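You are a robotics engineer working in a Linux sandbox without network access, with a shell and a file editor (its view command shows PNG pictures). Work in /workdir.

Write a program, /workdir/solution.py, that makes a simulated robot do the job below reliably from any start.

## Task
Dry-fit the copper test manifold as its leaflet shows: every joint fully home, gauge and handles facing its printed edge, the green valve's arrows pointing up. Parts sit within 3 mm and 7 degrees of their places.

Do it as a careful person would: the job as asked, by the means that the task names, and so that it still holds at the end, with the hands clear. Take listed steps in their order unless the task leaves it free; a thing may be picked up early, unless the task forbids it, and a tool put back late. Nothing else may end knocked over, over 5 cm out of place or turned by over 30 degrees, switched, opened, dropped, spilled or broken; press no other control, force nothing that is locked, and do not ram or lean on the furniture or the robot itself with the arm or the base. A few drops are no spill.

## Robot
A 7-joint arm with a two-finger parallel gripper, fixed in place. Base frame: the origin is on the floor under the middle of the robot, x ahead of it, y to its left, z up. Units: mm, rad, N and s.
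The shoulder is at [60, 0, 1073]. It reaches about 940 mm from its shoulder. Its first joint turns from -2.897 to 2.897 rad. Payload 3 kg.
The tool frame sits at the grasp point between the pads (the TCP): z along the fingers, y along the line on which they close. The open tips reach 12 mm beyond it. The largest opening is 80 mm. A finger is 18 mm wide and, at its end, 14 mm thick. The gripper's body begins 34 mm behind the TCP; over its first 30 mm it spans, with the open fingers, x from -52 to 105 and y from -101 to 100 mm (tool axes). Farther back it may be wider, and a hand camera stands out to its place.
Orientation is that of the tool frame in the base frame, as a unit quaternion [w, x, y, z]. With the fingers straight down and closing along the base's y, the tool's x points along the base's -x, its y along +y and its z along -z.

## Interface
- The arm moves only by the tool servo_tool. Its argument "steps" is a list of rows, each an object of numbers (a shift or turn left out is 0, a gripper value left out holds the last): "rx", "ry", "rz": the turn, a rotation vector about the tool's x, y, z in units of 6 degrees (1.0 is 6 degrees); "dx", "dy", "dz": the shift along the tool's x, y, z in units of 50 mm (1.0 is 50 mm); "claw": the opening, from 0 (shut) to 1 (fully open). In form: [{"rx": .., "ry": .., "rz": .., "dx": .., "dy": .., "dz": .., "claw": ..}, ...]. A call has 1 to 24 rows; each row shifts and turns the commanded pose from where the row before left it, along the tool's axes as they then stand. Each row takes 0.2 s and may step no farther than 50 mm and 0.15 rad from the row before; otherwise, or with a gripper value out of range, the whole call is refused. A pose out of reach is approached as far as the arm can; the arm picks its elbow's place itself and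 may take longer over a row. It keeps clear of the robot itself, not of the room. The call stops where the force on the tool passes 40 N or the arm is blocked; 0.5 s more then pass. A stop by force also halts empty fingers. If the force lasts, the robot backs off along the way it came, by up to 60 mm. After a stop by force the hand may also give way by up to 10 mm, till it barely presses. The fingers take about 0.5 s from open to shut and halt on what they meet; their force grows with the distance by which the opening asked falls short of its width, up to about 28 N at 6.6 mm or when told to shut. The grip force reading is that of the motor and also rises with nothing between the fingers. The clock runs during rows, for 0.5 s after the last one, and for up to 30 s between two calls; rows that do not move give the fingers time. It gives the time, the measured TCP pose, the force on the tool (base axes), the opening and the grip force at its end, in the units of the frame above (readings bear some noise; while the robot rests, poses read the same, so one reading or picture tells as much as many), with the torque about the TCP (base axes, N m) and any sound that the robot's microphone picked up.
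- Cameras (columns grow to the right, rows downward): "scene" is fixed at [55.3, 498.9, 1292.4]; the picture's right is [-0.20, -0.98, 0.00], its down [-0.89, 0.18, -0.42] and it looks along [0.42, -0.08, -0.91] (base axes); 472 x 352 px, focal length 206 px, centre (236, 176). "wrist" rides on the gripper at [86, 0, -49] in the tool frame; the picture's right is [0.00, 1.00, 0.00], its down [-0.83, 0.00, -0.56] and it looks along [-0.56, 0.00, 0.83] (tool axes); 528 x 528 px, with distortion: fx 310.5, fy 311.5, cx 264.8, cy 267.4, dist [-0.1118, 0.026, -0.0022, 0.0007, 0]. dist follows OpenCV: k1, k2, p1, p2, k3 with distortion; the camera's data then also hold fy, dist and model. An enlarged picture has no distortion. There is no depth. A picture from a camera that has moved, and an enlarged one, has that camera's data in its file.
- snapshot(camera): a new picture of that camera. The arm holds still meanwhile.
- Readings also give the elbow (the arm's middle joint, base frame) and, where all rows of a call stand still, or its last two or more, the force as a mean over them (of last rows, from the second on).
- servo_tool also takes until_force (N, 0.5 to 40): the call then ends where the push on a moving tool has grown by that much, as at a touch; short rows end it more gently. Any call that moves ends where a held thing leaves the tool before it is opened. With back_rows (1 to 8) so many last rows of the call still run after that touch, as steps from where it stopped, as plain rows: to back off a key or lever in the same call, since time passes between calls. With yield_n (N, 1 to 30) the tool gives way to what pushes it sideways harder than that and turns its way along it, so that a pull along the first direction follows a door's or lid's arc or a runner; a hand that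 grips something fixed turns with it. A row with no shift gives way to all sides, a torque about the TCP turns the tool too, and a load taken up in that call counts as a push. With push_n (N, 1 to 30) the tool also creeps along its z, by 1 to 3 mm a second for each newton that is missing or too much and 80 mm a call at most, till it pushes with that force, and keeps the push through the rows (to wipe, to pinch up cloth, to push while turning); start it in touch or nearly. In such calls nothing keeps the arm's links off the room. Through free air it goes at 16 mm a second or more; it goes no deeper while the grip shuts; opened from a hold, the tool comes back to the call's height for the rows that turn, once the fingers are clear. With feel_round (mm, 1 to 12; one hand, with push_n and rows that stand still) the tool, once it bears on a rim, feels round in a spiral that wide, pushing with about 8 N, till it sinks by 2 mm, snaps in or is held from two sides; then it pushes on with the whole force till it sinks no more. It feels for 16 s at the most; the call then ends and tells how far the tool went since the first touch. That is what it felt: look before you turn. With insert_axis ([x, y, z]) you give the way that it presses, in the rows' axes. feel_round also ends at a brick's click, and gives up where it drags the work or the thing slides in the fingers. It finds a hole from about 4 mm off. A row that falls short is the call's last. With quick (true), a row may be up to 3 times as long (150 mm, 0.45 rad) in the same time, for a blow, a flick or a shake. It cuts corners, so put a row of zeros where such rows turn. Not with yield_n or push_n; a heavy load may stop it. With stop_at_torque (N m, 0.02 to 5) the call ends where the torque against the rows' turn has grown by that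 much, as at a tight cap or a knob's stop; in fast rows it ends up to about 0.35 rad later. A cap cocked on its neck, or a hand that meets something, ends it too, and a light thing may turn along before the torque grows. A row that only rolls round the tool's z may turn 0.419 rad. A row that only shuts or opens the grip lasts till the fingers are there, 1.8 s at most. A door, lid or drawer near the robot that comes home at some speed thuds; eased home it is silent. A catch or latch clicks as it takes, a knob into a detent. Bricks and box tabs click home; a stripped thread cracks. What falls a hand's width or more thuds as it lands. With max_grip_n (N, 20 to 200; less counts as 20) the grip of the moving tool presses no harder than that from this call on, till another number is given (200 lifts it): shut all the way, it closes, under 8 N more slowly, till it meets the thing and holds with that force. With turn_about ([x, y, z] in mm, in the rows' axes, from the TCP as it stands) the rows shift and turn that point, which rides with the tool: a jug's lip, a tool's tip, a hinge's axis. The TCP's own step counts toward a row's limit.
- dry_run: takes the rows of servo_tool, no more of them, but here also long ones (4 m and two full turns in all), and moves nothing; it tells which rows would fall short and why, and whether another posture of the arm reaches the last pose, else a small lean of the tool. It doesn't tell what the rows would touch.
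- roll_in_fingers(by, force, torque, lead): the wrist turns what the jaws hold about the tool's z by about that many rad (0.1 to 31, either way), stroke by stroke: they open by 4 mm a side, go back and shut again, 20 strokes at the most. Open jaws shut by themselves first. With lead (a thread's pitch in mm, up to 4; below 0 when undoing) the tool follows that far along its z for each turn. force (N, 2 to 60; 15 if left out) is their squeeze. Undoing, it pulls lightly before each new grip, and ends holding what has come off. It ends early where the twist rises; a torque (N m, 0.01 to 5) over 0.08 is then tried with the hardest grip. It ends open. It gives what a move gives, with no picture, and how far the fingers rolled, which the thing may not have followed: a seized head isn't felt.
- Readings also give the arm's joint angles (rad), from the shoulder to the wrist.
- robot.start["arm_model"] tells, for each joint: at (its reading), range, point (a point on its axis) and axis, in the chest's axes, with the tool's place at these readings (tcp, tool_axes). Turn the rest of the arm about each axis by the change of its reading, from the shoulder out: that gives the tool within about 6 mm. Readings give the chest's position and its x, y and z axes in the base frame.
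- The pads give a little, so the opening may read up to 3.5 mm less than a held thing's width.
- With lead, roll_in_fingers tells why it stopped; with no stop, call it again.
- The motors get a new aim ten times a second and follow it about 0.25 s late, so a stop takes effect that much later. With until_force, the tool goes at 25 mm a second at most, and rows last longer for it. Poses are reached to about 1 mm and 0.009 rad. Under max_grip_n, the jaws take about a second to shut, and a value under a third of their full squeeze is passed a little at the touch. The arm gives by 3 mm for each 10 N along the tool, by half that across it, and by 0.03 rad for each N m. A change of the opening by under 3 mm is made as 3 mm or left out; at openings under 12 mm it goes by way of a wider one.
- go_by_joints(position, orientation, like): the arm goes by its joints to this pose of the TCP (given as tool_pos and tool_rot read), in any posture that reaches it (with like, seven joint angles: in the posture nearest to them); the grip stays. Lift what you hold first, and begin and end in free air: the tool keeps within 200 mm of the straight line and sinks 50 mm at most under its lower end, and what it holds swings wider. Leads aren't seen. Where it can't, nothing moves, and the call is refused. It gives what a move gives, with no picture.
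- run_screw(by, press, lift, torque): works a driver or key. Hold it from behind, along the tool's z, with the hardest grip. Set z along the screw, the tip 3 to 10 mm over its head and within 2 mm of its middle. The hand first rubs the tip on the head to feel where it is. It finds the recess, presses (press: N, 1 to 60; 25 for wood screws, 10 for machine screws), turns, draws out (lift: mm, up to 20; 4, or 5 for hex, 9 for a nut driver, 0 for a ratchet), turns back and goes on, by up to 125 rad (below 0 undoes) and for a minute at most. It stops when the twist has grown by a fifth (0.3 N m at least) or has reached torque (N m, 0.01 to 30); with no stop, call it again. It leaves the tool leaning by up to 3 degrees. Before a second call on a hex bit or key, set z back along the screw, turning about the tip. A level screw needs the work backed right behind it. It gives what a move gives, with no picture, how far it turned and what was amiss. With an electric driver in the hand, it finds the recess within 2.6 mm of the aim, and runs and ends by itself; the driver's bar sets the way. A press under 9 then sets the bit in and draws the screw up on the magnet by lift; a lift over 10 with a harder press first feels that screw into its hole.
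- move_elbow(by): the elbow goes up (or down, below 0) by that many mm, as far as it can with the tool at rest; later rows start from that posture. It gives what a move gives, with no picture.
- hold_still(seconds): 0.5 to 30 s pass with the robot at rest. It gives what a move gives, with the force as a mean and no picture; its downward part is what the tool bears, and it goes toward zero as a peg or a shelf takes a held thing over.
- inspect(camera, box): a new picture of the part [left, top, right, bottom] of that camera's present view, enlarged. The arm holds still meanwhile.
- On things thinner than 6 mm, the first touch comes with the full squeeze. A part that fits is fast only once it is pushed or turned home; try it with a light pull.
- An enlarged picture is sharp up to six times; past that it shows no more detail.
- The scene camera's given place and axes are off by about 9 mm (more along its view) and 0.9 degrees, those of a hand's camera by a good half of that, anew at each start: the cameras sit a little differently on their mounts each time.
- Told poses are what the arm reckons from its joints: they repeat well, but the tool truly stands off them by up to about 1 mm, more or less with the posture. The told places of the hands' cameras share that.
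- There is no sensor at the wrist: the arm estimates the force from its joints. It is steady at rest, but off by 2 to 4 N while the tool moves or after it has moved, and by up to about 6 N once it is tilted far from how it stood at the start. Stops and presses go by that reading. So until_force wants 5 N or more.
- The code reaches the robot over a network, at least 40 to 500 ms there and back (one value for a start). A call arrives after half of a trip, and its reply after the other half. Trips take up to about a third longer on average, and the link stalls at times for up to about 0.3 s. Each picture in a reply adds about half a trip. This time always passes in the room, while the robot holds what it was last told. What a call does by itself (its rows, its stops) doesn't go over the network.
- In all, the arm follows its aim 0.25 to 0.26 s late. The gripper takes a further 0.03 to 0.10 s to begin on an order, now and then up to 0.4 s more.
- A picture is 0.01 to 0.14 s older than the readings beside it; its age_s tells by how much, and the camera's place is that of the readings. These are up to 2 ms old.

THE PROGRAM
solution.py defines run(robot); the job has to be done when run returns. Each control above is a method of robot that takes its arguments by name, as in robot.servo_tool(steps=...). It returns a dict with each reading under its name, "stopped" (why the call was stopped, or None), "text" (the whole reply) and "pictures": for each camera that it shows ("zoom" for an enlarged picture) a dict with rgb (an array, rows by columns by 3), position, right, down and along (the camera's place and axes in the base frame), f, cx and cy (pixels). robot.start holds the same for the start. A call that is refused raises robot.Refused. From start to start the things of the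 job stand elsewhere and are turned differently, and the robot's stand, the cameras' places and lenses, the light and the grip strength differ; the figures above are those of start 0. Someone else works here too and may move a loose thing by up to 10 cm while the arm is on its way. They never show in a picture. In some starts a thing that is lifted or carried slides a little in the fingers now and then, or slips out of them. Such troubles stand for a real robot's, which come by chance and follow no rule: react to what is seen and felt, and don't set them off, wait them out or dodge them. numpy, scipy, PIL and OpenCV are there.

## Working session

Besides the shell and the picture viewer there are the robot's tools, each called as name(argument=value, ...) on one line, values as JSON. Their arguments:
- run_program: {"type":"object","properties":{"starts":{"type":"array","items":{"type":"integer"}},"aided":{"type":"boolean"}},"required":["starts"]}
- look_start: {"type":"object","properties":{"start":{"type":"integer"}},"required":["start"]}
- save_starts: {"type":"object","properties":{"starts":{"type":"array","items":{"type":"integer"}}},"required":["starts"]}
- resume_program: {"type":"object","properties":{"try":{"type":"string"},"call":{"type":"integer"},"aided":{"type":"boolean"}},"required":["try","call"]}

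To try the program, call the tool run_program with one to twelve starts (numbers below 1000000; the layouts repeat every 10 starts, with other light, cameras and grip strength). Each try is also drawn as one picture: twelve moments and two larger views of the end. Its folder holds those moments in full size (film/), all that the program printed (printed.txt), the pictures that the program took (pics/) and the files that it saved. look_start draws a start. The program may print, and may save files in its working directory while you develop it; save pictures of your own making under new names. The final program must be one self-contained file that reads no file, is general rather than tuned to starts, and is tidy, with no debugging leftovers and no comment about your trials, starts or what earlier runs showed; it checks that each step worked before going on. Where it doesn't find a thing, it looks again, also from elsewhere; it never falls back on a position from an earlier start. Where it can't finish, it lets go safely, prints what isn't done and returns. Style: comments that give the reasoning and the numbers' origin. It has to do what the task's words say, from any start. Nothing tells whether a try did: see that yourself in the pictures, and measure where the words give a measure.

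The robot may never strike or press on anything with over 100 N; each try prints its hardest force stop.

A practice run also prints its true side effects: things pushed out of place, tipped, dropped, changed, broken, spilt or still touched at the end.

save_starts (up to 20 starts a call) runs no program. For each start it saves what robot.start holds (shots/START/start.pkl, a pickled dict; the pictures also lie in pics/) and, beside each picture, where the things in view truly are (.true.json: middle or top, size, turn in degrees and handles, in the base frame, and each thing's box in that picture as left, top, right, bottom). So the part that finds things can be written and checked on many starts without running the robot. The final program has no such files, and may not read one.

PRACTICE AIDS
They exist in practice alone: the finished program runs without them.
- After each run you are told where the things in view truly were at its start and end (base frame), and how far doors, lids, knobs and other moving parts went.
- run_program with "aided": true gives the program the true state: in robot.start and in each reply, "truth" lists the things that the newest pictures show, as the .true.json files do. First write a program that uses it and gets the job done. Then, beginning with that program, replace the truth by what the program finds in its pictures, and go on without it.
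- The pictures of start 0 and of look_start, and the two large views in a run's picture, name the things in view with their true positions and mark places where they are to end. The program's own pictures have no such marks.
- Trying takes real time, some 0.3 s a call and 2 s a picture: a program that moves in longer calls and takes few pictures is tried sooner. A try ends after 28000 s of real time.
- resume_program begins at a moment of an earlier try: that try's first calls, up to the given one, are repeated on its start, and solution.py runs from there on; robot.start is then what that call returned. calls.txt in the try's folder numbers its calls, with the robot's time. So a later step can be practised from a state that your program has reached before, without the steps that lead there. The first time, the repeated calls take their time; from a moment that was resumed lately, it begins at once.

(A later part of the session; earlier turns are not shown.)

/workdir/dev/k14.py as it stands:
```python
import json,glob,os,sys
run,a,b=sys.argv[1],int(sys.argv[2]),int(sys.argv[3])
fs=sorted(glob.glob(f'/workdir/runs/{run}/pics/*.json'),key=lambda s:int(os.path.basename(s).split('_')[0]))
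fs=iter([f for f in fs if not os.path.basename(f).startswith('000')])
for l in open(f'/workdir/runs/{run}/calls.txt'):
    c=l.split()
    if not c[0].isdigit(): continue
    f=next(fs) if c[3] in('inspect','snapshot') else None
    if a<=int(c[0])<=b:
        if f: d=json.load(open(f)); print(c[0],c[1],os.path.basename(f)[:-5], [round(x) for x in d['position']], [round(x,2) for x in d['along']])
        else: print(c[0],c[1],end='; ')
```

View /workdir/runs/074_start8457/film.png

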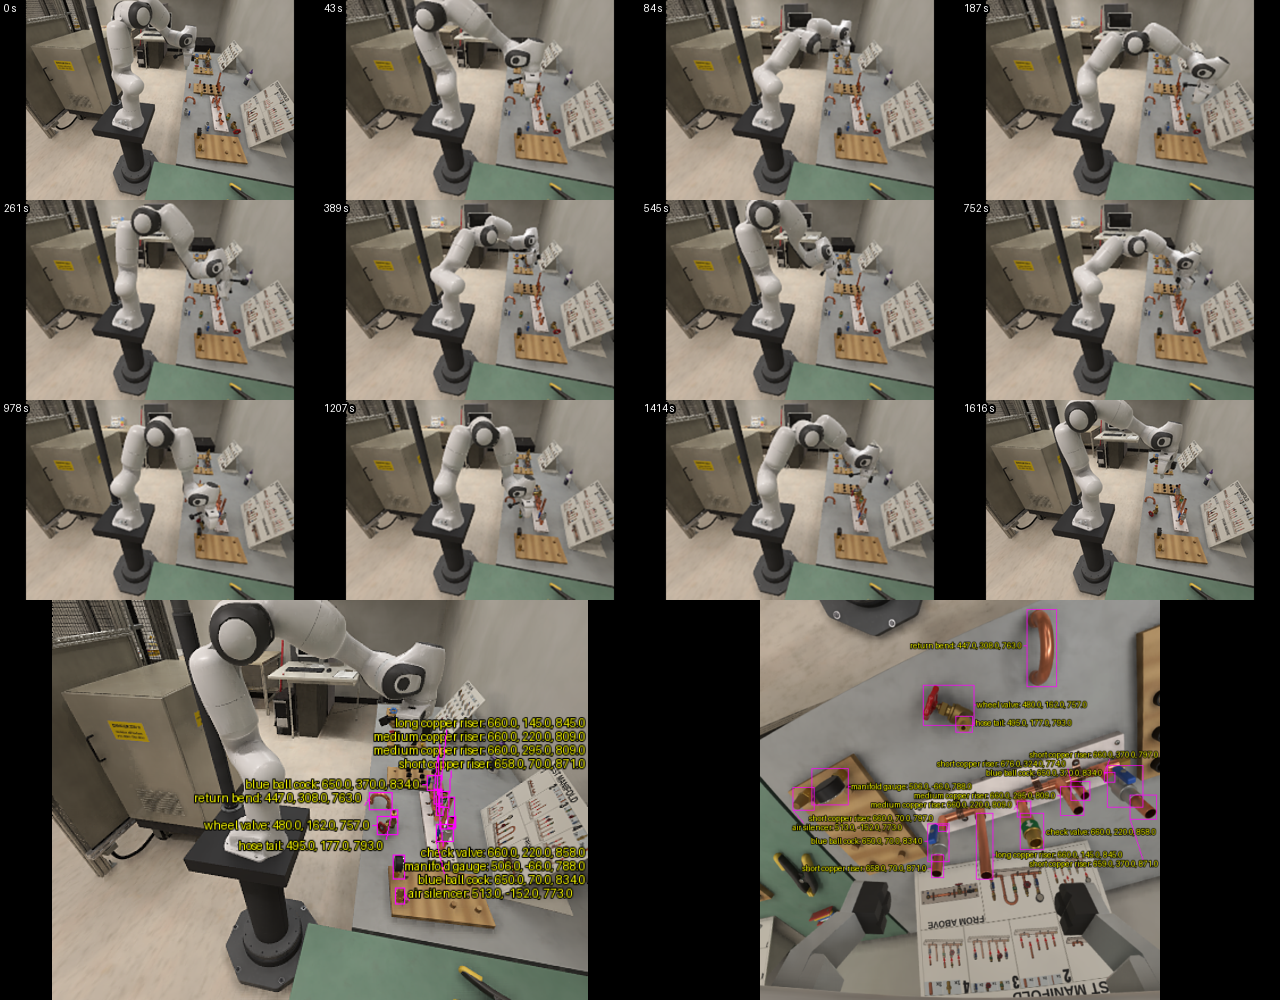

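View /workdir/runs/074_start8456/film.png

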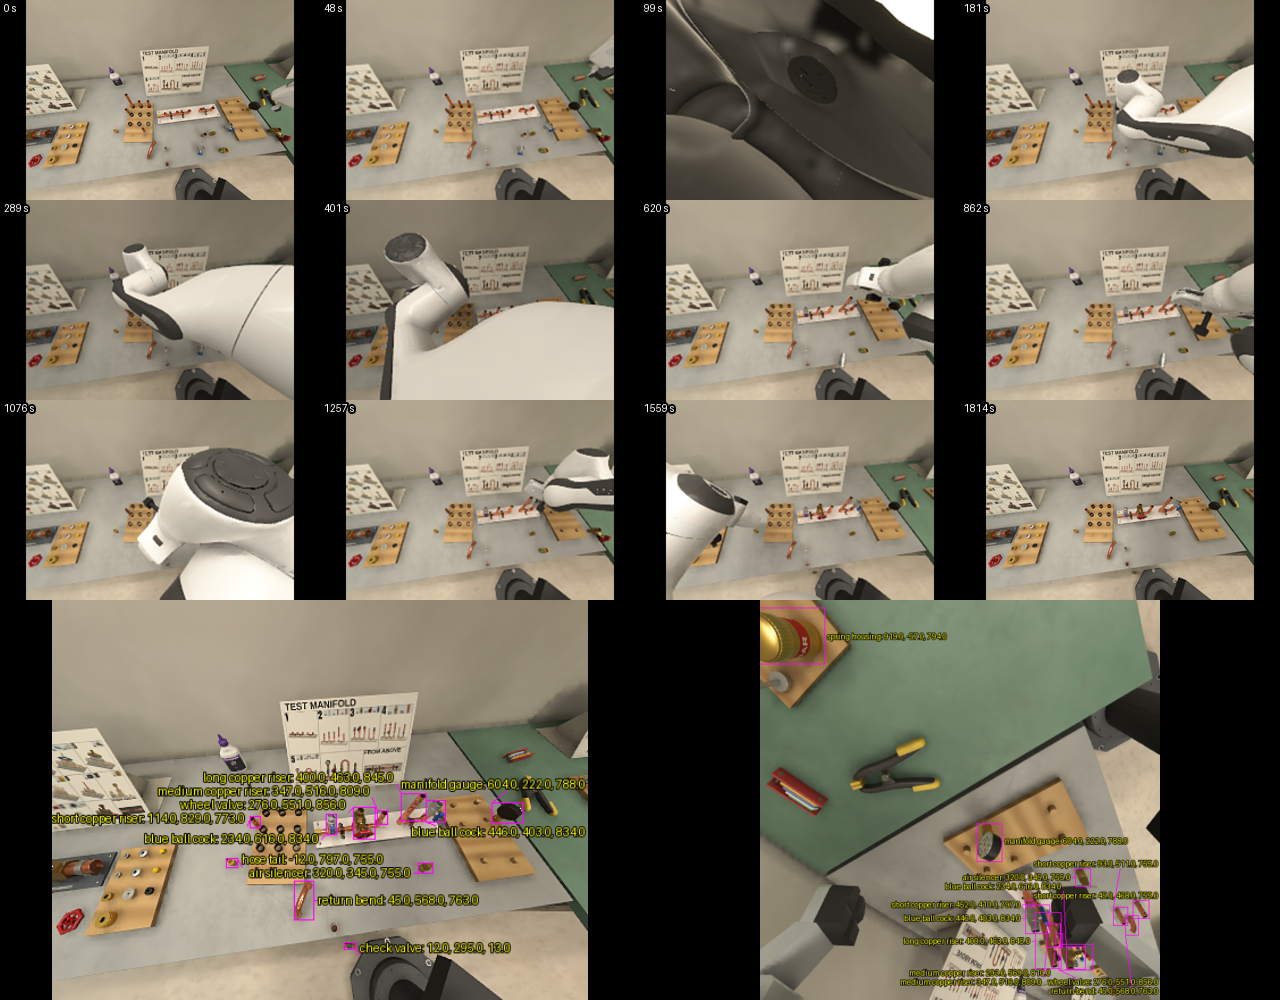

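```bash
cd /workdir && sed -n 126,420p src/i_job.py | grep -v '# dev'
```

```text
    def search_all(self):
        """Looks over the bench again, bit by bit and from closer by, till no part is missing."""
        scene = self.scene
        scene.loose = scene.needed()
        for x, y in [*product((-100, 130, -330, 350, -530), [20]), *product((-420, -140, 140, 400), [-170]), (560, 0)]:
            middle = apply(scene.manifold.pose, (x, y, 35))
            views = self.tour(middle, 4, (300, 380), (45, 65, 85))
            scene.review(views, middle + 70 * Z, (360, 420, 200))
            if not scene.missing():
                break
        self.unfound = scene.missing()

    def examine(self, part):
        """Looks closely at a part and its neighbours. Gives the part as it's found afresh, and
        the views; it may also turn out to be gone, or to be another kind. What stands behind it
        can fool two views, so it takes four to tell that."""
        scene, middle, found = self.scene, part.centre, [part]

        def nearest(things):
            return min(things, key=lambda thing: np.linalg.norm(thing.centre - middle))

        for number in (2, 4):
            views = self.tour(middle, number, (240, 320), (38, 52, 70), 70 + part.kind.shape.reach, nearest(found))
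            scene.loose = [thing for thing in scene.loose if thing not in found]
            found = scene.review(views, middle, (150, 150, 70 + 2 * part.kind.shape.reach))
            same = [thing for thing in found if thing.kind is part.kind and scene.credible(thing)]
            if same or not found:
                break
        if not same:
            self.search_near(middle)
            raise Mishap(f'the {part.kind.name} is not where it was seen')
        part = nearest(same)
        if part.kind is CHECK and arrow_vote(part, views, self.things(part)) < 0:
            part.pose = part.pose @ CHECK.flip(X)
        if part.kind is GAUGE and dial_vote(part, views, self.things(part)) < 0:
            part.pose = part.pose @ GAUGE.flip(Z)
        return part, views

    # ---- choosing

    def slot_pose(self, slot):
        return self.scene.manifold.pose @ slot.pose

    def spots(self, part, things, room):
        """A few places on the bench with so much room, near the part and out of the way, with a fee for each."""
        scene = self.scene
        places = scene.places[(scene.off_row(scene.places) > ASIDE) & (scene.local(scene.places)[:, 1] < 100)]
        free = np.minimum(gap(places + 18 * Z, things, 100), 100)
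        radius = np.linalg.norm((places - self.arm.chain.shoulder)[:, :2], axis=1)
        fees = (100 - free) / 40 + np.linalg.norm(places - part.centre, axis=1) / 500 + np.abs(radius - 560) / 400
        # A part that slips or topples may roll a hand's length, so it should have bench all round it.
        around = cKDTree(scene.places).query_ball_point(places, 120, return_length=True)
        fees += 4 * (1 - around / around.max(initial=1))
        # The hand has to lean to raise a lying part, and needs room for that.
        fees += 3 * ramp(gap(places, [t for t in scene.loose if t.lies and t in things], 220), 220, 120)
        fees[free < room] = np.inf
        chosen = []
        while len(chosen) < 5 and np.isfinite(fees).any():
            chosen.append((places[fees.argmin()], fees.min()))
            fees[np.linalg.norm(places - chosen[-1][0], axis=1) < 90] = np.inf
        return chosen

    def resting_places(self, part, things, rests, chance=0.0):
        """The End at which the part rests on a free spot, turned like one of the rests."""
        shape, poses, fees = part.kind.shape, [], []
        spread = max(np.linalg.norm((shape.skin(3) - shape.centre) @ rest[:2].T, axis=1).max() for rest in rests)
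        spots = self.spots(part, things, max(spread + 8, 35))
        for rest in rests:
            foot = np.append((rest @ shape.centre)[:2], (shape.skin(3) @ rest[2]).min())
            for turn in rot(np.outer(np.arange(16) * np.pi / 8, Z)):
                for place, fee in spots:
                    poses.append(pose(turn @ rest, place - turn @ foot))
                    fees.append(fee + chance * RANDOM.random())
        if not poses:
            raise Mishap('there is no free spot on the bench')
        return End(np.array(poses), fees - np.min(fees), 0.5)

    def plan_move(self, part, slot=None):
        """The next Move for a part, or None, and whether it goes into the slot. It does if the part
        is of that kind and one grip serves both ends at ease; else the part is put where it can be
        gripped better, standing if it can be. Each such stop on the bench costs 2."""
        kind, things, plan, options = part.kind, self.things(part), self.planner.plan, [(np.inf, None, False)]
        hold = self.planner.take(part, things)
        if hold is None:
            return None, False

        def least():
            return min(option[0] for option in options)

        here = End(alike(part), 0.0, 0.5, hold.skew)
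        ends = [(self.resting_places(part, things, [kind.standing]), 2)]
        if slot and kind is slot.kind and not hold.skew:
            ends.insert(0, (End(self.slot_pose(slot) @ equivalents(kind, flips=kind is BEND), 0.0, 1.0), 0))
        # A leaning hand's camera is too low to see well how far off a joint is. That makes it worth
        # more to stand a lying part up first.
        worth = 0
        for end, toll in ends:
            if least() + worth > 4 and (move := plan(part, things, end, here)):
                options.append((move.cost + toll - worth, move, toll == 0))
                worth = 3 * part.lies * ramp(angle_between((move.goal @ move.grip)[:3, 2], -Z), 0.5, 0.8)
        # Else it's first laid where it can be raised from; that place is found from the far end.
        for rests in [kind.lying] + ([] if kind.spins else [[part.pose[:3, :3]]]):
            for end, toll in ends[::-1]:
                if least() > 6.5 and (later := plan(part, things, end, self.resting_places(part, things, rests))):
                    if move := plan(part, things, End(later.source @ equivalents(kind), 0.0, 0.5), here):
                        options.append((move.cost + 1 + (later.cost + toll) / 2 + 3, move, False))
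        # As a last resort, any other place and face may do better than this one.
        for rests in (kind.lying, alike(part)[:1, :3, :3]):
            if least() < np.inf:
                break
            if move := plan(part, things, self.resting_places(part, things, rests, 2), here, 14):
                options.append((move.cost, move, False))
        return min(options, key=lambda option: option[0])[1:]

    def access(self, part, things):
        """What it costs to take hold of a part; 5 stands for all that's worse."""
        move = self.planner.plan(part, things, limit=5)
        return move.cost if move else 5

    def choose(self, kind):
        """Of the loose parts of a kind, one that is easy to take and near the sockets."""
        def rank(part):
            return min(self.scene.off_row(part.centre) / 70, 3)

        parts = sorted((part for part in self.scene.needed() if part.kind is kind), key=rank)
        best, least = parts[0], np.inf
        for part in parts if len(parts) > 1 else []:
            if rank(part) < least and (cost := rank(part) + self.access(part, self.things(part))) < least:
                best, least = part, cost
        return best

    def in_the_way(self, chosen):
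        """A part that lies where a slot is, or that the hand would no longer get at with ease once
        the slots before its own are filled."""
        empty = [slot for slot in SLOTS if slot not in self.scene.fitted]
        for part in self.scene.needed():
            own = max((i for i, slot in enumerate(empty) if slot.kind is part.kind), default=len(empty))
            ghosts = [Thing(slot.kind, self.slot_pose(slot)) for slot in empty[:own]]
            away = gap(part.skin(6), ghosts, 220).min()
            # For a part far out, the arm stretches low over the bench.
            far = np.linalg.norm((part.centre - self.arm.chain.shoulder)[:2]) > 760
            if part is chosen or (away > (220 if part.lies else 120) and not far):
                continue
            later = self.access(part, self.things(part, chosen) + ghosts)
            if away < 4 or (later > 1.8 and later > self.access(part, self.things(part)) + 1):
                return part
            if later == 5 and part.lies and self.access(part, self.things(*self.scene.loose) + ghosts) == 5:
                return part

    def blocker(self, part, works):
        """The next part to take away so that something `works` among the things that are left, or
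        None. All other parts are thought away, and put back one by one as long as it still works:
        first the fitted ones, from the bottom up."""
        fitted = self.scene.fitted
        below = {fitted[slot]: [fitted.get(other) for other in slot.below] for slot in SLOTS if slot in fitted}
        gone = [*below, *(t for t in self.scene.needed() if t is not part)]
        if works(self.things(part, *gone)) is None:
            return None
        for thing in list(gone):
            rest = [t for t in gone if t is not thing]
            if not set(below.get(thing, ())) & set(gone) and works(self.things(part, *rest)) is not None:
                gone = rest
        tops = [t for t in gone[::-1] if not any(t in lower for lower in below.values())]
        return next((t for t in tops if self.planner.take(t, self.things(t))), None)

    def pushes(self, part, stick):
        """Ways to push a lying part along its axis, a little off that, or across it, the best
        first: to where it can be gripped, or at least to a freer and nearer place."""
        fixed, remoteness, options = [self.scene.manifold, *self.scene.furniture], self.scene.remoteness, []
        turns = np.add.outer((0, np.pi), (0, 0.45, -0.45, np.pi / 2)) + heading(part.pose[:3, 2])
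        for ahead in rot(np.outer(turns, Z))[..., 0]:
            for length in (25, 60, 110, 180):
                moved, way = Thing(part.kind, shifted(part.pose, length * ahead)), (length + CLOSE) * ahead
                # It mustn't go toward the bench's rim.
                if (remoteness(moved.centre) > max(remoteness(part.centre) + 3, 10)
                        or self.planner.plan_push(part, way, fixed, stick) is None):
                    break
                hold = self.planner.take(moved, fixed, 6)
                options.append((length / 150 + np.linalg.norm(moved.centre - self.arm.chain.shoulder) / 100
                                + (hold.cost if hold else 7), way))
        return [way for _, way in sorted(options, key=lambda option: option[0])]

    def pushers(self, part):
        """What may push a part: the bare fingertips, or else the longest riser with nothing on it,
        used as a stick. Gives that riser, and itself as the hand would hold it."""
        scene = self.scene
        yield None, None
        taken = [part] + [scene.fitted.get(below) for slot in scene.fitted for below in slot.below]
        for kind, riser in product((LONG, MEDIUM), [*scene.fitted.values(), *scene.needed()]):
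            if riser.kind is kind and riser not in taken and not riser.lies:
                if move := self.planner.plan(riser, self.things(riser)):
                    yield riser, Thing(kind, inverse(move.grip))
                    return

    # ---- handling

    def grasp(self, move, views):
        """Closes the fingers on the part, after a last look from just before it."""
        arm, scene, part = self.arm, self.scene, move.part
        goal = skewed(move.source @ move.grip, move.skew)
        arm.go(goal @ pose(p=-STAND_OFF * Z), self.things(), then=goal)
        view = arm.picture(part.centre, part.kind.shape.reach + 15)
        seen = polish(Thing(part.kind, move.source), views + [view], self.things(part), FREE, (1.5, 0.7))
        in_sight, right = scene.shows(part, [view])
        alone = polish(seen, [view], self.things(part), FREE / 10, (0.7,))
        # A pipe that is seen end on shows little of its colour, but fine edges. If the part was missed
        # here before and then found in the same place, it's the view that is poor, and less is asked.
        doubts = sum(np.linalg.norm(place - part.centre) < 3 for place in self.missed)
        if in_sight > 0.3 and alone.merit < (0.35 if right > 0.4 else 0.65) * 0.6 ** doubts:
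            self.missed.append(part.centre)
            raise Mishap(f'the {part.kind.name} seems to have been moved')
        goal, opening = skewed(seen.pose @ move.grip, move.skew), opening_for(move.width, move.skew)
        # The bench's height is known better than the part's, and the fingertips stay above it.
        goal = shifted(goal, Z * max(scene.bench + 0.7 - apply(goal, hand_points(opening))[:, 2].min(), 0))
        self.touched = True
        arm.open(opening)
        arm.settle(goal @ pose(p=-32 * Z))
        if not arm.land(goal, 8, 5, early=3):
            self.planner.refused.append(goal)
            self.withdraw()
            raise Mishap(f'the fingers met something on the way to the {part.kind.name}')
        arm.shut()
        # The pads give, so the opening reads up to 3.5 mm less; a hexagon may be held by its flats.
        if not -5.5 < arm.opening - move.width < 2.5:
            arm.open(max(opening, arm.loose_opening))
            self.withdraw()
            raise Mishap(f'the fingers did not close on the {part.kind.name} as planned')
        scene.forget(part)
        arm.held = Thing(part.kind, inverse(arm.tool) @ goal @ inverse(move.grip))
        arm.held.pose[1, 3] = inverse(move.grip)[1, 3]      # the pads have centred it

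    def pick_up(self, move, views):
        """Grasps a part and lifts it clear of its place."""
        source = self.scene.slot_of(move.part)
        self.grasp(move, views)
        if source:
            self.draw_off(source)
        self.arm.shift(Z * LIFT)

    def nudge(self, part, way):
        """Pushes a part out of a place where the fingers can't get round it."""
        arm, self.touched = self.arm, True
        start = self.planner.plan_push(part, way, self.things(part), arm.held)
        self.planner.pushes_made += 1
        if start is None:
            raise Mishap(f'the {part.kind.name} cannot be pushed as planned')
        arm.go(start @ pose(p=-STAND_OFF * Z), self.things(), then=start)
        arm.shut()
        arm.settle(start @ pose(p=-32 * Z))
        if arm.land(start, 8, 5, early=3):
            arm.feel(line(arm.tool, shifted(start, way), 5), 9)
            part.pose = shifted(part.pose, (arm.tool - start)[:3, 3] - CLOSE * unit(way))
        self.back_off()

    def back_off(self):
        """Backs off along the fingers; the second half only as far as the elbow has room."""
        arm = self.arm
        path = line(arm.tool, arm.tool @ pose(p=-STAND_OFF * Z), 12)
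        arm.glide(path[:max(4, np.sum(arm.chain.most_room(path[:, :3, 3], path[:, :3, 2]) > 0.15))])

    def withdraw(self):
        """Lets go, and gets the fingers clear."""
        if self.arm.held:
            self.arm.open(self.arm.loose_opening)
        self.back_off()
        self.arm.open(80)

    def check_load(self, *more):
        """Measures how the part sits in the hand, in a picture that also shows these points."""
        arm = self.arm
        load = arm.load
        points = np.vstack([apply(load.pose, load.kind.probes), arm.tool[:3, 3], *more])
        view = arm.picture_of(points, 12)
        arm.held = in_hand(arm.held, view, self.things())
        return view

    def carry(self, goal, height):
        """Carries the load to so high over a pose of the part."""
        grip = inverse(self.arm.held.pose)
        self.arm.go(shifted(goal, Z * height) @ grip, self.things(), then=goal @ grip)

    def draw_off(self, slot):
        """Draws the load most of the way off its joint. It may jam there and take the part below along.
        A side force of some 15 N, the way that the stack leans, binds the lower joints harder by
        their longer levers; a picture then has to show that they have stayed."""
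        arm, scene, home, rise = self.arm, self.scene, self.arm.tool, Z * (JOINT - 4)
        below = [scene.fitted[other] for other in slot.below]
```

```bash
cd /workdir && sed -n 420,790p src/i_job.py | grep -v '# dev'; cat dev/k9.py
```

```text
        def came_along(part, view):
            known = self.things(part) + [arm.load]
            stayed, risen = (polish(Thing(part.kind, T), [view], known, RESTING, (1.5, 0.7)).merit
                             for T in (part.pose, shifted(part.pose, rise)))
            return risen > stayed + 0.08

        for lean in (2.5, 3.5, 3.5):
            start = shifted(home, -lean * scene.manifold.pose[:3, 1])
            arm.glide(np.concatenate([line(arm.tool, start), line(start, shifted(start, rise), 1.5)]))
            view = arm.picture_of(np.vstack([arm.load.skin(10), *(part.skin(10) for part in below)]), 12)
            if not any(came_along(part, view) for part in below):
                return
            arm.feel(line(arm.tool, shifted(home, -4 * Z), 2), 15)
        scene.fitted[slot] = arm.load
        self.withdraw()
        raise Mishap(f'{slot.name} does not come off alone')

    def put_down(self, goal):
        """Sets the load down on the bench, by touch."""
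        arm = self.arm
        self.carry(goal, LIFT)
        self.check_load()
        tool = goal @ inverse(arm.held.pose)
        if angle_between(tool[:3, 2], arm.tool[:3, 2]) > 0.12 and arm.held.merit > CLEARLY:
            raise Mishap(f'the {arm.held.kind.name} has swivelled in the fingers, so its place is chosen anew')
        if self.planner.slack(tool[None], hand_points(arm.loose_opening), self.things())[0] < -1.5:
            # It has slid in the fingers, so it goes down as it hangs.
            tool = shifted(arm.tool, Z * (self.scene.bench - arm.load.skin(3)[:, 2].min()))
        arm.settle(shifted(tool, Z * (10 if arm.held.merit > CLEARLY else 30)))
        arm.land(shifted(tool, -Z * 12), 5, 1.5, early=14.5)
        self.scene.loose.append(arm.load)
        self.withdraw()

    def unload(self):
        """Gets the hand free after a mishap: the load goes down standing, or as it hangs, or else
        with the fingers straight down, where it may tip over as they open."""
        arm, things = self.arm, self.things()
        for rest in (arm.held.kind.standing, arm.load.pose[:3, :3], downward(0) @ arm.held.pose[:3, :3]):
            goals, fees, *_ = self.resting_places(arm.load, things, [rest])
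            # The fingertips may reach a little lower than the part does.
            goals, fees = np.concatenate([goals, shifted(goals, 5 * Z)]), np.concatenate([fees, fees + 5])
            goal = self.planner.place(arm.held, arm.loose_opening, things, goals, fees)
            if goal is not None:
                return self.put_down(goal)
        raise Mishap(f'the {arm.held.kind.name} cannot be put down')

    def joint_pose(self, slot, goal, view):
        """The goal moved onto the joint as the view shows it; a stack may lean a little."""
        if not slot.below:
            plate = polish(self.scene.manifold, [view], [self.arm.load], [1, 1, 1e-3, 1e-5, 1e-5, 1e-5], (1.5, 0.7),
                           close_to=goal[:3, 3])
            return shifted(goal, (plate.pose - self.scene.manifold.pose)[:3, 3])
        mouths = []
        for below in slot.below:
            part = self.scene.fitted[below]
            seen = polish(part, [view], self.things(part) + [self.arm.load], SWAYING, (2, 1, 0.5))
            before, now = (apply(T, Z * (part.kind.height - JOINT / 2)) for T in (part.pose, seen.pose))
            mouths.append(before + np.clip(now - before, -1.6, 1.6))    # more than that is the picture's error
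        turn = np.eye(3)
        if len(mouths) == 2:
            turn = rot(Z * wrap(heading(mouths[1] - mouths[0]) - heading(self.scene.manifold.pose[:3, 0])))
        return pose(turn @ goal[:3, :3], np.append(np.mean(mouths, 0)[:2], goal[2, 3]))

    def line_up(self, slot, nominal):
        """Holds the load just over its joint, by sight. Gives the pose in which it's home."""
        arm = self.arm
        for _ in range(5):
            view = self.check_load(apply(nominal, [(x, 0, 0) for x in slot.joints]))
            if arm.held.merit < CLEARLY:
                raise Mishap(f'the {slot.kind.name} cannot be made out in the fingers')
            goal = self.joint_pose(slot, nominal, view)
            tool = goal @ inverse(arm.held.pose)
            if self.planner.slack(tool[None], hand_points(arm.loose_opening), self.things())[0] < -2.5:
                raise Mishap(f'the {slot.kind.name} has slid too far in the fingers')
            if angle_between(arm.load.pose[:3, 2], goal[:3, 2]) > 0.2:
                self.carry(nominal, LIFT)       # so wide a turn of the hand needs a planned way
                continue
            hover = shifted(tool, Z * (JOINT + HOVER))
            off = np.abs(hover - arm.tool)[:3].dot([30, 30, 30, 1]).max()
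            arm.settle(hover)
            if off < 5:
                return goal
        raise Mishap(f'the {slot.kind.name} keeps moving in the fingers')

    def push_home(self, goal):
        """Lowers the load into its joint by touch. Gives how far it stays above the goal."""
        arm = self.arm

        def proud():
            return arm.load.pose[2, 3] - goal[2, 3]

        def press(within):
            if 0.8 < proud() < within:
                arm.feel(line(arm.tool, shifted(arm.tool, -Z * (proud() + 7)), 1), 16)

        arm.feel(line(arm.tool, shifted(arm.tool, -Z * (proud() + 9)), 2), 7)
        press(JOINT - 6)
        if proud() > 5:
            arm.servo([{}, {}], push_n=12, feel_round=5, insert_axis=(-Z @ arm.tool[:3, :3]).tolist())
            press(JOINT - 4)
        return proud()

    def lean_of(self, slot, part):
        """How far a fitted part's axis, at half its height, lies beside its place."""
        middle = Z * part.kind.height / 2
        return (apply(part.pose, middle) - apply(self.slot_pose(slot), middle)) * (X + Y)

    def set_upright(self, slot):
        """Each joint has a degree of play, and a stack may stay as it's left. So the load is let go
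        over its socket, or rather behind it, since the handles pull toward the printed edge."""
        behind = OVER_COCKS[slot.kind][self.reseated[slot] % 3] if slot.kind in OVER_COCKS else 0.7
        if slot.below:
            way = behind * self.scene.manifold.pose[:3, 1] - self.lean_of(slot, self.arm.load)
            self.arm.shift(unit(way) * min(np.linalg.norm(way), behind + 3.5))

    def insert(self, slot, nominal):
        """Carries the load over its joint, lines it up and pushes it home."""
        arm = self.arm
        self.carry(nominal, LIFT)
        for highest in (5, 5, JOINT / 2):
            goal = self.line_up(slot, nominal)
            arm.shift(-Z * (HOVER - 4))
            # Well in, it's safe to let go; whether it's fully home is then seen from the side. It may sit
            # higher in the hand than the picture told, but if it meets nothing, it has missed the joint.
            if -7 < self.push_home(goal) < highest:
                self.set_upright(slot)
                self.scene.fitted[slot] = Thing(slot.kind, goal)
                return self.withdraw()
            arm.shift(Z * max(goal[2, 3] + JOINT + HOVER - arm.load.pose[2, 3], 1))
        self.scene.sound -= set(slot.below)
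        raise Mishap(f'{slot.name} would not go home')

    # ---- checking

    def measure(self, slot, least=0.4):
        """Looks at a fitted part from the side, where its height shows; at least this share of its
        edges and colours must be there. Gives how far it stands above its place, how far it's
        turned, and the views."""
        scene, part = self.scene, self.scene.fitted[slot]
        views = self.tour(part.centre, 2, (230, 320), (25, 40), part.kind.shape.reach + 25, part)
        seen = on_joint(part, views, self.things(part))
        _, right = scene.shows(seen, views, instead_of=part)
        fault = inverse(self.slot_pose(slot)) @ seen.pose
        turn = 0.0 if part.kind.spins or part.kind is BEND else heading(fault[:3, 0])
        if min(seen.merit, right) < least:
            scene.forget(part)
            self.search_near(part.centre)
            raise Mishap(f'{slot.name} is not in its joint')
        scene.fitted[slot] = seen
        if part.kind is CHECK and arrow_vote(seen, views, self.things(seen)) < 0:
            scene.forget(seen)
            scene.loose.append(seen)
            raise Mishap("the check valve's arrows point down")
        return fault[2, 3], turn, views

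    def reseat(self, slot, move, high, turn, views):
        """Takes hold of a fitted part where it is, turns it back, pushes it down and sets it upright."""
        arm, part = self.arm, move.part
        self.grasp(move, views)
        try:
            axis = pose(p=part.centre * Z + part.pose[:3, 3] * (X + Y))
            turns = pose(rot(np.outer(np.linspace(0, -turn, int(abs(turn) / 0.03) + 2), Z)))
            path = axis @ turns @ inverse(axis) @ arm.tool
            slack = self.planner.slack(path, hand_points(arm.loose_opening), self.things())
            free = np.logical_and.accumulate(slack > -1)
            if free.sum() > 1:
                arm.feel(path[free], 12)
            arm.feel(line(arm.tool, shifted(arm.tool, -Z * (high + 7)), 1), 20 if high > 1 else 7)
            self.set_upright(slot)
        finally:
            self.scene.fitted[slot] = arm.load
            self.withdraw()

    def make_sure(self, slot):
        """Checks a fitted part, and puts it right where it is if the hand can. A long twist would
        drag the parts below along, so such a part is fitted anew."""
        for tries_left in (2, 1, 0):
            high, turn, views = self.measure(slot)
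            part, fault = self.scene.fitted[slot], max(high / 3, abs(turn) / np.radians(7))
            # The fault is a share of what the task allows; half of that is worth a correction. So is a lean
            # at the top of a stack, but for the handwheel's, whose weight takes up all play at once.
            leans = part.kind in OVER_COCKS and np.linalg.norm(self.lean_of(slot, part)) > 2
            worth_it = abs(turn) < 0.35 and (fault >= 0.5 or (leans and self.reseated[slot] < 3))
            if not (worth_it and tries_left and (move := self.planner.plan(part, self.things(part)))):
                break
            self.reseated[slot] += 1
            self.reseat(slot, move, high, turn, views)
        # The measure may be off by a degree or so. That margin is given up only after several corrections.
        if fault > (0.65 if self.reseated[slot] < 4 else 0.9):
            self.reseated[slot] += 1
            self.take_down(slot)
            raise Mishap(f'{slot.name} is out of place and has to be fitted anew')
        self.scene.sound.add(slot)

    def take_down(self, slot):
        """One step toward emptying a slot: what stands on its part or hems it in comes off first."""
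        while above := [other for other in self.scene.fitted if slot in other.below]:
            slot = above[0]
        part = self.scene.fitted[slot]
        self.set_aside(self.blocker(part, lambda things: self.planner.take(part, things, 6)) or part)

    # ---- the steps

    def handle(self, move, views, slot=None):
        """Picks a part up and puts it into a slot, or else on the bench."""
        self.pick_up(move, views)
        if slot:
            self.insert(slot, move.goal)
        else:
            self.put_down(move.goal)

    def look_over(self, part):
        """A close look at a loose or fitted part that is to be taken away. Gives it afresh, and the views."""
        scene = self.scene
        slot = scene.slot_of(part)
        if not slot:
            return self.examine(part)
        *_, views = self.measure(slot)
        scene.sound -= set(slot.below)
        return scene.fitted[slot], views

    def set_aside(self, part):
        """Takes a part out of the way, also one that is already fitted."""
        part, views = self.look_over(part)
        move, _ = self.plan_move(part)
        if move is None:
            raise Mishap(f'the hand cannot get at the {part.kind.name}')
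        self.handle(move, views)

    def push(self, part, way, riser):
        """Pushes a part with the fingertips, or borrows a riser for that."""
        if riser is None:
            self.nudge(part, way)
            return self.arm.open(80)
        riser, views = self.look_over(riser)
        slot, move = self.scene.slot_of(riser), self.planner.plan(riser, self.things(riser))
        if move is None:
            raise Mishap(f'the hand cannot get at the {riser.kind.name}')
        self.pick_up(move, views)
        self.check_load()
        self.nudge(part, way)
        self.check_load()
        if slot:
            self.insert(slot, pose(rot(Z * heading(move.source[:3, 0])), self.slot_pose(slot)[:3, 3]))
        else:
            self.unload()

    def free(self, part):
        """One step toward getting at a part: another is taken away, or else it's pushed."""
        planner, hindered = self.planner, []
        other = self.blocker(part, lambda things: planner.take(part, things, 6))
        for riser, stick in [] if other else self.pushers(part):
            for way in self.pushes(part, stick)[:6]:
                if planner.plan_push(part, way, self.things(part, riser), stick) is not None:
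                    return self.push(part, way, riser)
                hindered.append((way, riser, stick))
        for way, riser, stick in hindered:
            other = other or self.blocker(
                part, lambda things: planner.plan_push(part, way, [t for t in things if t is not riser], stick))
        if other is None:
            self.stalls += 1
            planner.refused.clear()     # what failed before gets another chance
            raise Mishap(f'the hand cannot get at the {part.kind.name}')
        self.set_aside(other)

    def take_stock(self, slot):
        """Seeks missing parts at once, since the stacks may later hem them in. One that slipped over
        its joint may have dropped into it, so the slot itself is looked at first."""
        scene = self.scene

        def none_at_hand():
            return scene.missing()[slot.kind] == scene.wanted(slot.kind)

        self.unfound &= scene.missing()
        if slot.kind in scene.missing() - self.unfound or none_at_hand():
            scene.fitted[slot] = Thing(slot.kind, self.slot_pose(slot))
            try:
                return self.measure(slot, 0.6)
            except Mishap:
                scene.fitted.pop(slot, None)
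        if scene.missing() - self.unfound or none_at_hand():
            self.search_all()
        if none_at_hand():
            raise Lost(f'no {slot.kind.name} can be found')

    def advance(self, slot):
        """One move of one part toward filling the slot."""
        self.take_stock(slot)
        if slot in self.scene.fitted:
            return
        # A part that is being freed comes first, or else what was taken off for it would be put back.
        # If nothing helps there, the slot's own part has its turn; it may then serve as a stick.
        part = self.choose(slot.kind)
        if self.stalls < 2:
            part = self.trapped if self.trapped in self.scene.loose else self.in_the_way(part) or part
        part, views = self.examine(part)
        move, direct = self.plan_move(part, slot)
        self.trapped = None if move else part
        if move is None:
            return self.free(part)
        self.handle(move, views, slot if direct else None)
        if direct:
            self.stalls = 0

    def step(self, slot):
        """One step toward having a slot filled and checked."""
        arm = self.arm
        try:
            if arm.held:
                self.unload()
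            elif slot in self.scene.fitted:
                self.make_sure(slot)
            else:
                self.advance(slot)
        except Dropped:
            where = arm.load.centre
            arm.open(80)
            self.search_near(where)
            raise

    def build(self):
        """Always works at the first slot that isn't filled and checked. Later work may turn a handle
        or lift a joint, so it ends with an inspection in which nothing has to be touched. The top
        parts' heights tell of all the joints below them."""
        if not any(attempt(self.get_bearings) for _ in range(3)):
            raise Lost('the bench could not be surveyed')
        telling = {s for s in SLOTS if not s.kind.spins or all(s not in other.below for other in SLOTS)}
        steps = Counter()
        while True:
            self.touched = False
            while slot := next((slot for slot in SLOTS if slot not in self.scene.sound), None):
                steps[slot] += 1
                if steps[slot] > 25:
                    raise Lost(f'{slot.name} could not be fitted')
                attempt(self.step, slot)
            if not self.touched:
                return
            self.scene.sound -= telling

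    def stand_clear(self):
        """Leaves the hand empty, high over the bench."""
        arm = self.arm
        if arm.held and not attempt(self.unload):
            # Straight down, till something bears the load.
            attempt(arm.feel, line(arm.tool, shifted(arm.tool, Z * (self.scene.bench - arm.tool[2, 3])), 2), 6)
            attempt(self.withdraw)
        attempt(arm.rise, self.things())


def run(robot):
    job = Job(robot)
    try:
        job.build()
    except Lost as trouble:
        print(f'Stopped, since {trouble}.')
    job.stand_clear()
    undone = [slot.name for slot in SLOTS if not job.scene or slot not in job.scene.sound]
    print('Not done: ' + ', '.join(undone) + '.' if undone else 'The manifold is dry-fitted and checked.')
import glob,sys,numpy as np,cv2
run,a,b=sys.argv[1],int(sys.argv[2]),int(sys.argv[3]); S=int(sys.argv[4]) if len(sys.argv)>4 else 128
fs=sorted(glob.glob(f'/workdir/runs/{run}/pics/*.png'),key=lambda s:int(s.split('/')[-1].split('_')[0]))
ims=[]
for f in fs:
    n=int(f.split('/')[-1].split('_')[0])
    if a<=n<=b:
        im=cv2.resize(cv2.imread(f),(S,S),interpolation=cv2.INTER_AREA); cv2.putText(im,str(n),(2,12),0,0.42,(0,255,255),1); ims.append(im)
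W=1280//S
while len(ims)%W: ims.append(np.zeros((S,S,3),np.uint8))
cv2.imwrite('/workdir/view/a.png',np.vstack([np.hstack(ims[i:i+W]) for i in range(0,len(ims),W)])); print(len(ims))
```

```bash
cd /workdir && ls runs/074_start8457/pics/*.png | wc -l; python dev/k9.py 074_start8457 90 189 128; python dev/k14.py 074_start8457 330 470 | cut -c1-220
```

```text
174
30
330 823.0; 331 824.0; 332 827.8; 333 828.9; 334 830.3; 335 832.3; 336 834.0; 337 836.4; 338 836.7 384_zoom [570, -121, 931] [0.36, 0.83, -0.42]
339 840.9; 340 841.2 386_zoom [490, 140, 982] [0.7, -0.3, -0.64]
341 852.2; 342 852.6 388_zoom [633, 218, 1009] [0.35, -0.51, -0.79]
343 857.0; 344 857.3 390_zoom [538, -89, 954] [0.65, 0.45, -0.61]
345 865.0; 346 870.0; 347 872.8; 348 873.9; 349 874.2 395_zoom [826, 89, 907] [-0.56, -0.08, -0.82]
350 876.1; 351 877.8; 352 880.0; 353 881.8; 354 883.1; 355 885.5; 356 891.3; 357 893.5; 358 893.9 405_zoom [458, 0, 883] [0.54, 0.17, -0.82]
359 896.6; 360 899.1; 361 900.4; 362 902.5; 363 904.1; 364 913.5; 365 913.8 412_zoom [450, 41, 984] [0.33, 0.03, -0.94]
366 918.8; 367 919.1 414_zoom [641, -104, 905] [-0.47, 0.64, -0.62]
368 927.6; 369 928.0 417_zoom [456, 3, 908] [0.54, 0.17, -0.82]
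370 929.8; 371 931.4; 372 933.7; 373 935.5; 374 936.8; 375 937.2 423_zoom [458, -3, 885] [0.53, 0.18, -0.83]
376 939.8; 377 942.6; 378 944.1; 379 946.1; 380 947.6; 381 958.2; 382 958.5 430_zoom [498, -24, 984] [0.14, 0.31, -0.94]
383 963.1; 384 963.5 432_zoom [445, 170, 946] [0.36, -0.5, -0.79]
385 969.7; 386 970.0 434_zoom [459, 3, 909] [0.53, 0.17, -0.83]
387 971.8; 388 973.4; 389 975.7; 390 977.6; 391 978.8; 392 979.8; 393 980.2 442_zoom [459, -1, 883] [0.53, 0.18, -0.83]
394 983.0; 395 985.8; 396 987.2; 397 989.2; 398 990.8; 399 999.6; 400 999.9 449_zoom [497, -25, 983] [0.14, 0.31, -0.94]
401 1001.2; 402 1005.5; 403 1006.6; 404 1007.6; 405 1007.9 454_zoom [676, 66, 948] [-0.61, -0.06, -0.79]
406 1012.1; 407 1017.5; 408 1019.2; 409 1020.3; 410 1020.6 459_zoom [457, 2, 909] [0.53, 0.17, -0.83]
411 1022.4; 412 1024.2; 413 1026.5; 414 1028.3; 415 1029.8; 416 1031.9; 417 1033.4; 418 1043.5; 419 1044.0 469_zoom [496, -24, 984] [0.14, 0.31, -0.94]
420 1048.7; 421 1049.0 471_zoom [443, 169, 948] [0.36, -0.5, -0.79]
422 1055.4; 423 1055.7 473_zoom [463, 3, 984] [0.28, 0.2, -0.94]
424 1057.0; 425 1062.2; 426 1063.4; 427 1063.7 477_zoom [676, 65, 947] [-0.61, -0.06, -0.79]
428 1065.1; 429 1068.5; 430 1069.5; 431 1070.6; 432 1070.9 482_zoom [549, -138, 905] [-0.09, 0.79, -0.61]
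433 1075.0; 434 1075.3 484_zoom [381, 35, 947] [0.62, 0.06, -0.79]
435 1081.8; 436 1082.1 486_wrist [475, 44, 1156] [0.14, 0.01, -0.99]
437 1087.8; 438 1088.1 489_wrist [740, -43, 1088] [-0.53, 0.23, -0.82]
439 1093.9; 440 1096.5; 441 1096.8 492_wrist [394, 236, 1086] [0.34, -0.47, -0.82]
442 1102.6; 443 1102.9 494_wrist [438, -159, 1088] [0.23, 0.53, -0.82]
444 1117.5; 445 1117.9 496_zoom [372, 121, 983] [0.33, -0.1, -0.94]
446 1119.2; 447 1125.0; 448 1126.4; 449 1127.4; 450 1127.8 501_zoom [693, 30, 954] [-0.76, 0.21, -0.61]
451 1132.4; 452 1137.2; 453 1139.0; 454 1139.4 505_zoom [407, 51, 922] [0.35, 0.17, -0.92]
455 1141.1; 456 1142.8; 457 1145.0; 458 1146.9; 459 1148.2; 460 1150.0; 461 1153.4; 462 1153.7 514_zoom [658, 220, 999] [0.01, 0.39, -0.92]
463 1155.7; 464 1156.1 516_zoom [661, 221, 983] [-0.0, 0.39, -0.92]
465 1158.3; 466 1159.4; 467 1163.0; 468 1165.5; 469 1166.5; 470 1168.8; 
```

View /workdir/view/a.png

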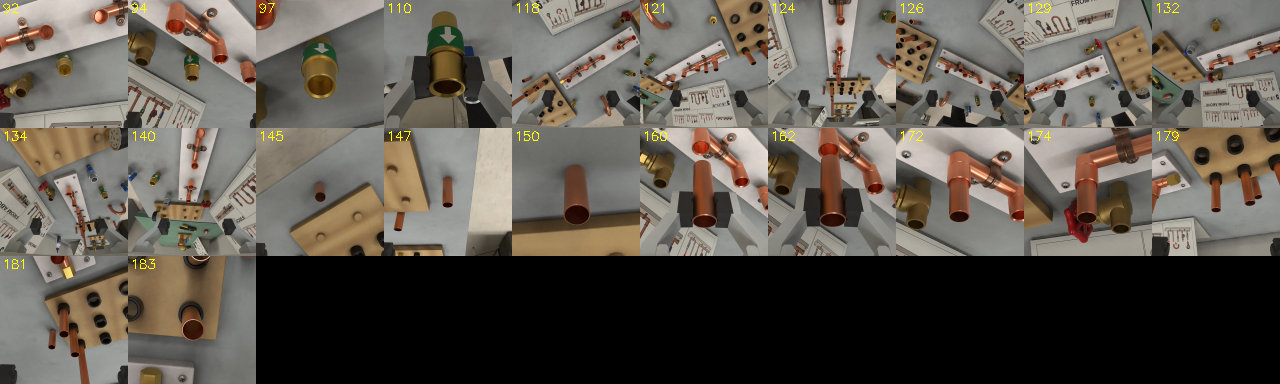

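```bash
cd /workdir && python dev/k9.py 074_start8457 386 700 128; python dev/k14.py 074_start8457 470 640 | cut -c1-220
```

```text
80
470 1168.8; 471 1170.8; 472 1172.3; 473 1174.3; 474 1174.7 526_zoom [629, 119, 1004] [0.04, 0.76, -0.64]
475 1179.0; 476 1179.3 528_zoom [428, 307, 956] [0.9, -0.04, -0.43]
477 1188.1; 478 1188.4 530_zoom [422, 242, 949] [0.45, -0.42, -0.79]
479 1193.5; 480 1193.8 532_zoom [485, -43, 907] [0.19, 0.76, -0.62]
481 1199.0; 482 1199.3 534_zoom [447, 116, 902] [0.53, 0.16, -0.83]
483 1201.1; 484 1202.7; 485 1204.9; 486 1206.7; 487 1207.9; 488 1209.7; 489 1214.0; 490 1215.1; 491 1215.5 544_zoom [721, 160, 976] [-0.4, 0.4, -0.82]
492 1217.7; 493 1218.0 546_zoom [720, 159, 962] [-0.4, 0.4, -0.83]
494 1219.9; 495 1221.0; 496 1224.4; 497 1225.5; 498 1226.9; 499 1229.0; 500 1230.4; 501 1232.2; 502 1232.6 555_zoom [721, 56, 1005] [-0.27, 0.72, -0.64]
503 1236.5; 504 1236.8 557_zoom [494, 159, 1005] [0.72, 0.26, -0.65]
505 1249.3; 506 1249.6 559_zoom [403, 269, 944] [0.48, 0.38, -0.79]
507 1254.2; 508 1254.5 561_zoom [657, 306, 945] [-0.57, 0.23, -0.79]
509 1261.9; 510 1263.0; 511 1264.1; 512 1264.4 565_zoom [434, 371, 891] [0.56, -0.07, -0.83]
513 1266.4; 514 1268.0; 515 1270.3; 516 1272.1; 517 1273.3; 518 1274.9; 519 1279.1; 520 1279.4 574_zoom [682, 287, 984] [-0.14, 0.54, -0.83]
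521 1281.5; 522 1281.8 576_zoom [682, 290, 970] [-0.15, 0.54, -0.83]
523 1283.6; 524 1284.7; 525 1288.7; 526 1289.7; 527 1291.1; 528 1293.1; 529 1294.5; 530 1296.3; 531 1296.6 585_zoom [665, 196, 1020] [-0.02, 0.76, -0.65]
532 1301.7; 533 1302.1 587_zoom [476, 469, 968] [0.8, -0.43, -0.42]
534 1314.9; 535 1315.2 589_zoom [389, 647, 945] [0.61, -0.08, -0.79]
536 1319.9; 537 1320.3 591_zoom [593, 493, 945] [-0.24, 0.57, -0.79]
538 1324.1; 539 1324.5 593_zoom [501, 528, 874] [0.23, 0.66, -0.71]
540 1326.5; 541 1328.2; 542 1330.5; 543 1332.3; 544 1333.7; 545 1336.2; 546 1341.8; 547 1342.8; 548 1344.1; 549 1344.4 604_zoom [593, 3, 966] [0.5, 0.5, -0.7]
550 1346.4; 551 1346.7 606_zoom [592, 4, 950] [0.5, 0.5, -0.7]
552 1348.4; 553 1349.4; 554 1353.3; 555 1354.3; 556 1355.8; 557 1357.8; 558 1359.5; 559 1362.9; 560 1363.3 615_zoom [467, 152, 968] [0.83, -0.36, -0.42]
561 1367.8; 562 1368.2 617_zoom [577, -120, 968] [0.35, 0.83, -0.42]
563 1378.0; 564 1379.2; 565 1380.3; 566 1380.6 621_zoom [561, 345, 980] [-0.07, 0.34, -0.94]
567 1385.4; 568 1385.8 623_zoom [366, 488, 903] [0.75, -0.25, -0.62]
569 1392.6; 570 1393.7; 571 1394.0 626_zoom [560, 343, 878] [-0.1, 0.55, -0.83]
572 1396.1; 573 1397.8; 574 1400.0; 575 1401.8; 576 1403.2; 577 1405.0; 578 1408.6; 579 1409.7; 580 1410.0 635_zoom [576, 318, 990] [0.54, -0.15, -0.83]
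581 1411.9; 582 1412.2 637_zoom [574, 318, 976] [0.54, -0.15, -0.83]
583 1413.9; 584 1415.0; 585 1418.8; 586 1419.8; 587 1421.4; 588 1423.4; 589 1424.9; 590 1426.9; 591 1427.3 647_zoom [482, 306, 1039] [0.77, -0.04, -0.64]
592 1431.5; 593 1431.9 649_zoom [644, 86, 991] [0.06, 0.9, -0.43]
594 1434.8; 595 1435.1 651_zoom [745, 193, 964] [-0.29, 0.54, -0.79]
596 1436.5; 597 1440.9; 598 1442.1; 599 1442.4 655_zoom [528, 330, 964] [0.62, -0.02, -0.79]
600 1474.4; 601 1474.7 657_zoom [480, 306, 1040] [0.76, -0.04, -0.64]
602 1479.0; 603 1479.3 659_zoom [642, 87, 990] [0.06, 0.9, -0.42]
604 1484.1; 605 1484.4 661_zoom [577, 269, 1017] [0.52, 0.17, -0.84]
606 1486.2; 607 1487.8; 608 1490.1; 609 1492.0; 610 1495.2; 611 1495.5 668_zoom [572, 270, 960] [0.51, 0.16, -0.84]
612 1498.4; 613 1501.7; 614 1502.1 671_zoom [572, 269, 956] [0.51, 0.17, -0.84]
615 1503.6; 616 1507.5; 617 1509.4; 618 1509.7 675_zoom [554, 91, 854] [-0.22, 0.51, -0.83]
619 1512.4; 620 1515.1; 621 1517.9; 622 1519.9; 623 1521.0; 624 1521.3 681_zoom [459, 109, 855] [0.38, 0.39, -0.84]
625 1524.1; 626 1526.5; 627 1528.1; 628 1530.0; 629 1531.0; 630 1531.4 687_zoom [441, 138, 853] [0.51, 0.22, -0.83]
631 1535.2; 632 1535.6 689_zoom [419, 205, 830] [0.66, -0.26, -0.7]
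633 1538.2; 634 1538.5 691_zoom [420, 209, 850] [0.5, -0.2, -0.85]
635 1540.4; 636 1542.1; 637 1542.4 694_zoom [421, 209, 858] [0.49, -0.2, -0.85]
638 1544.6; 639 1548.1; 640 1548.4 697_zoom [446, 95, 858] [0.37, 0.37, -0.85]
```

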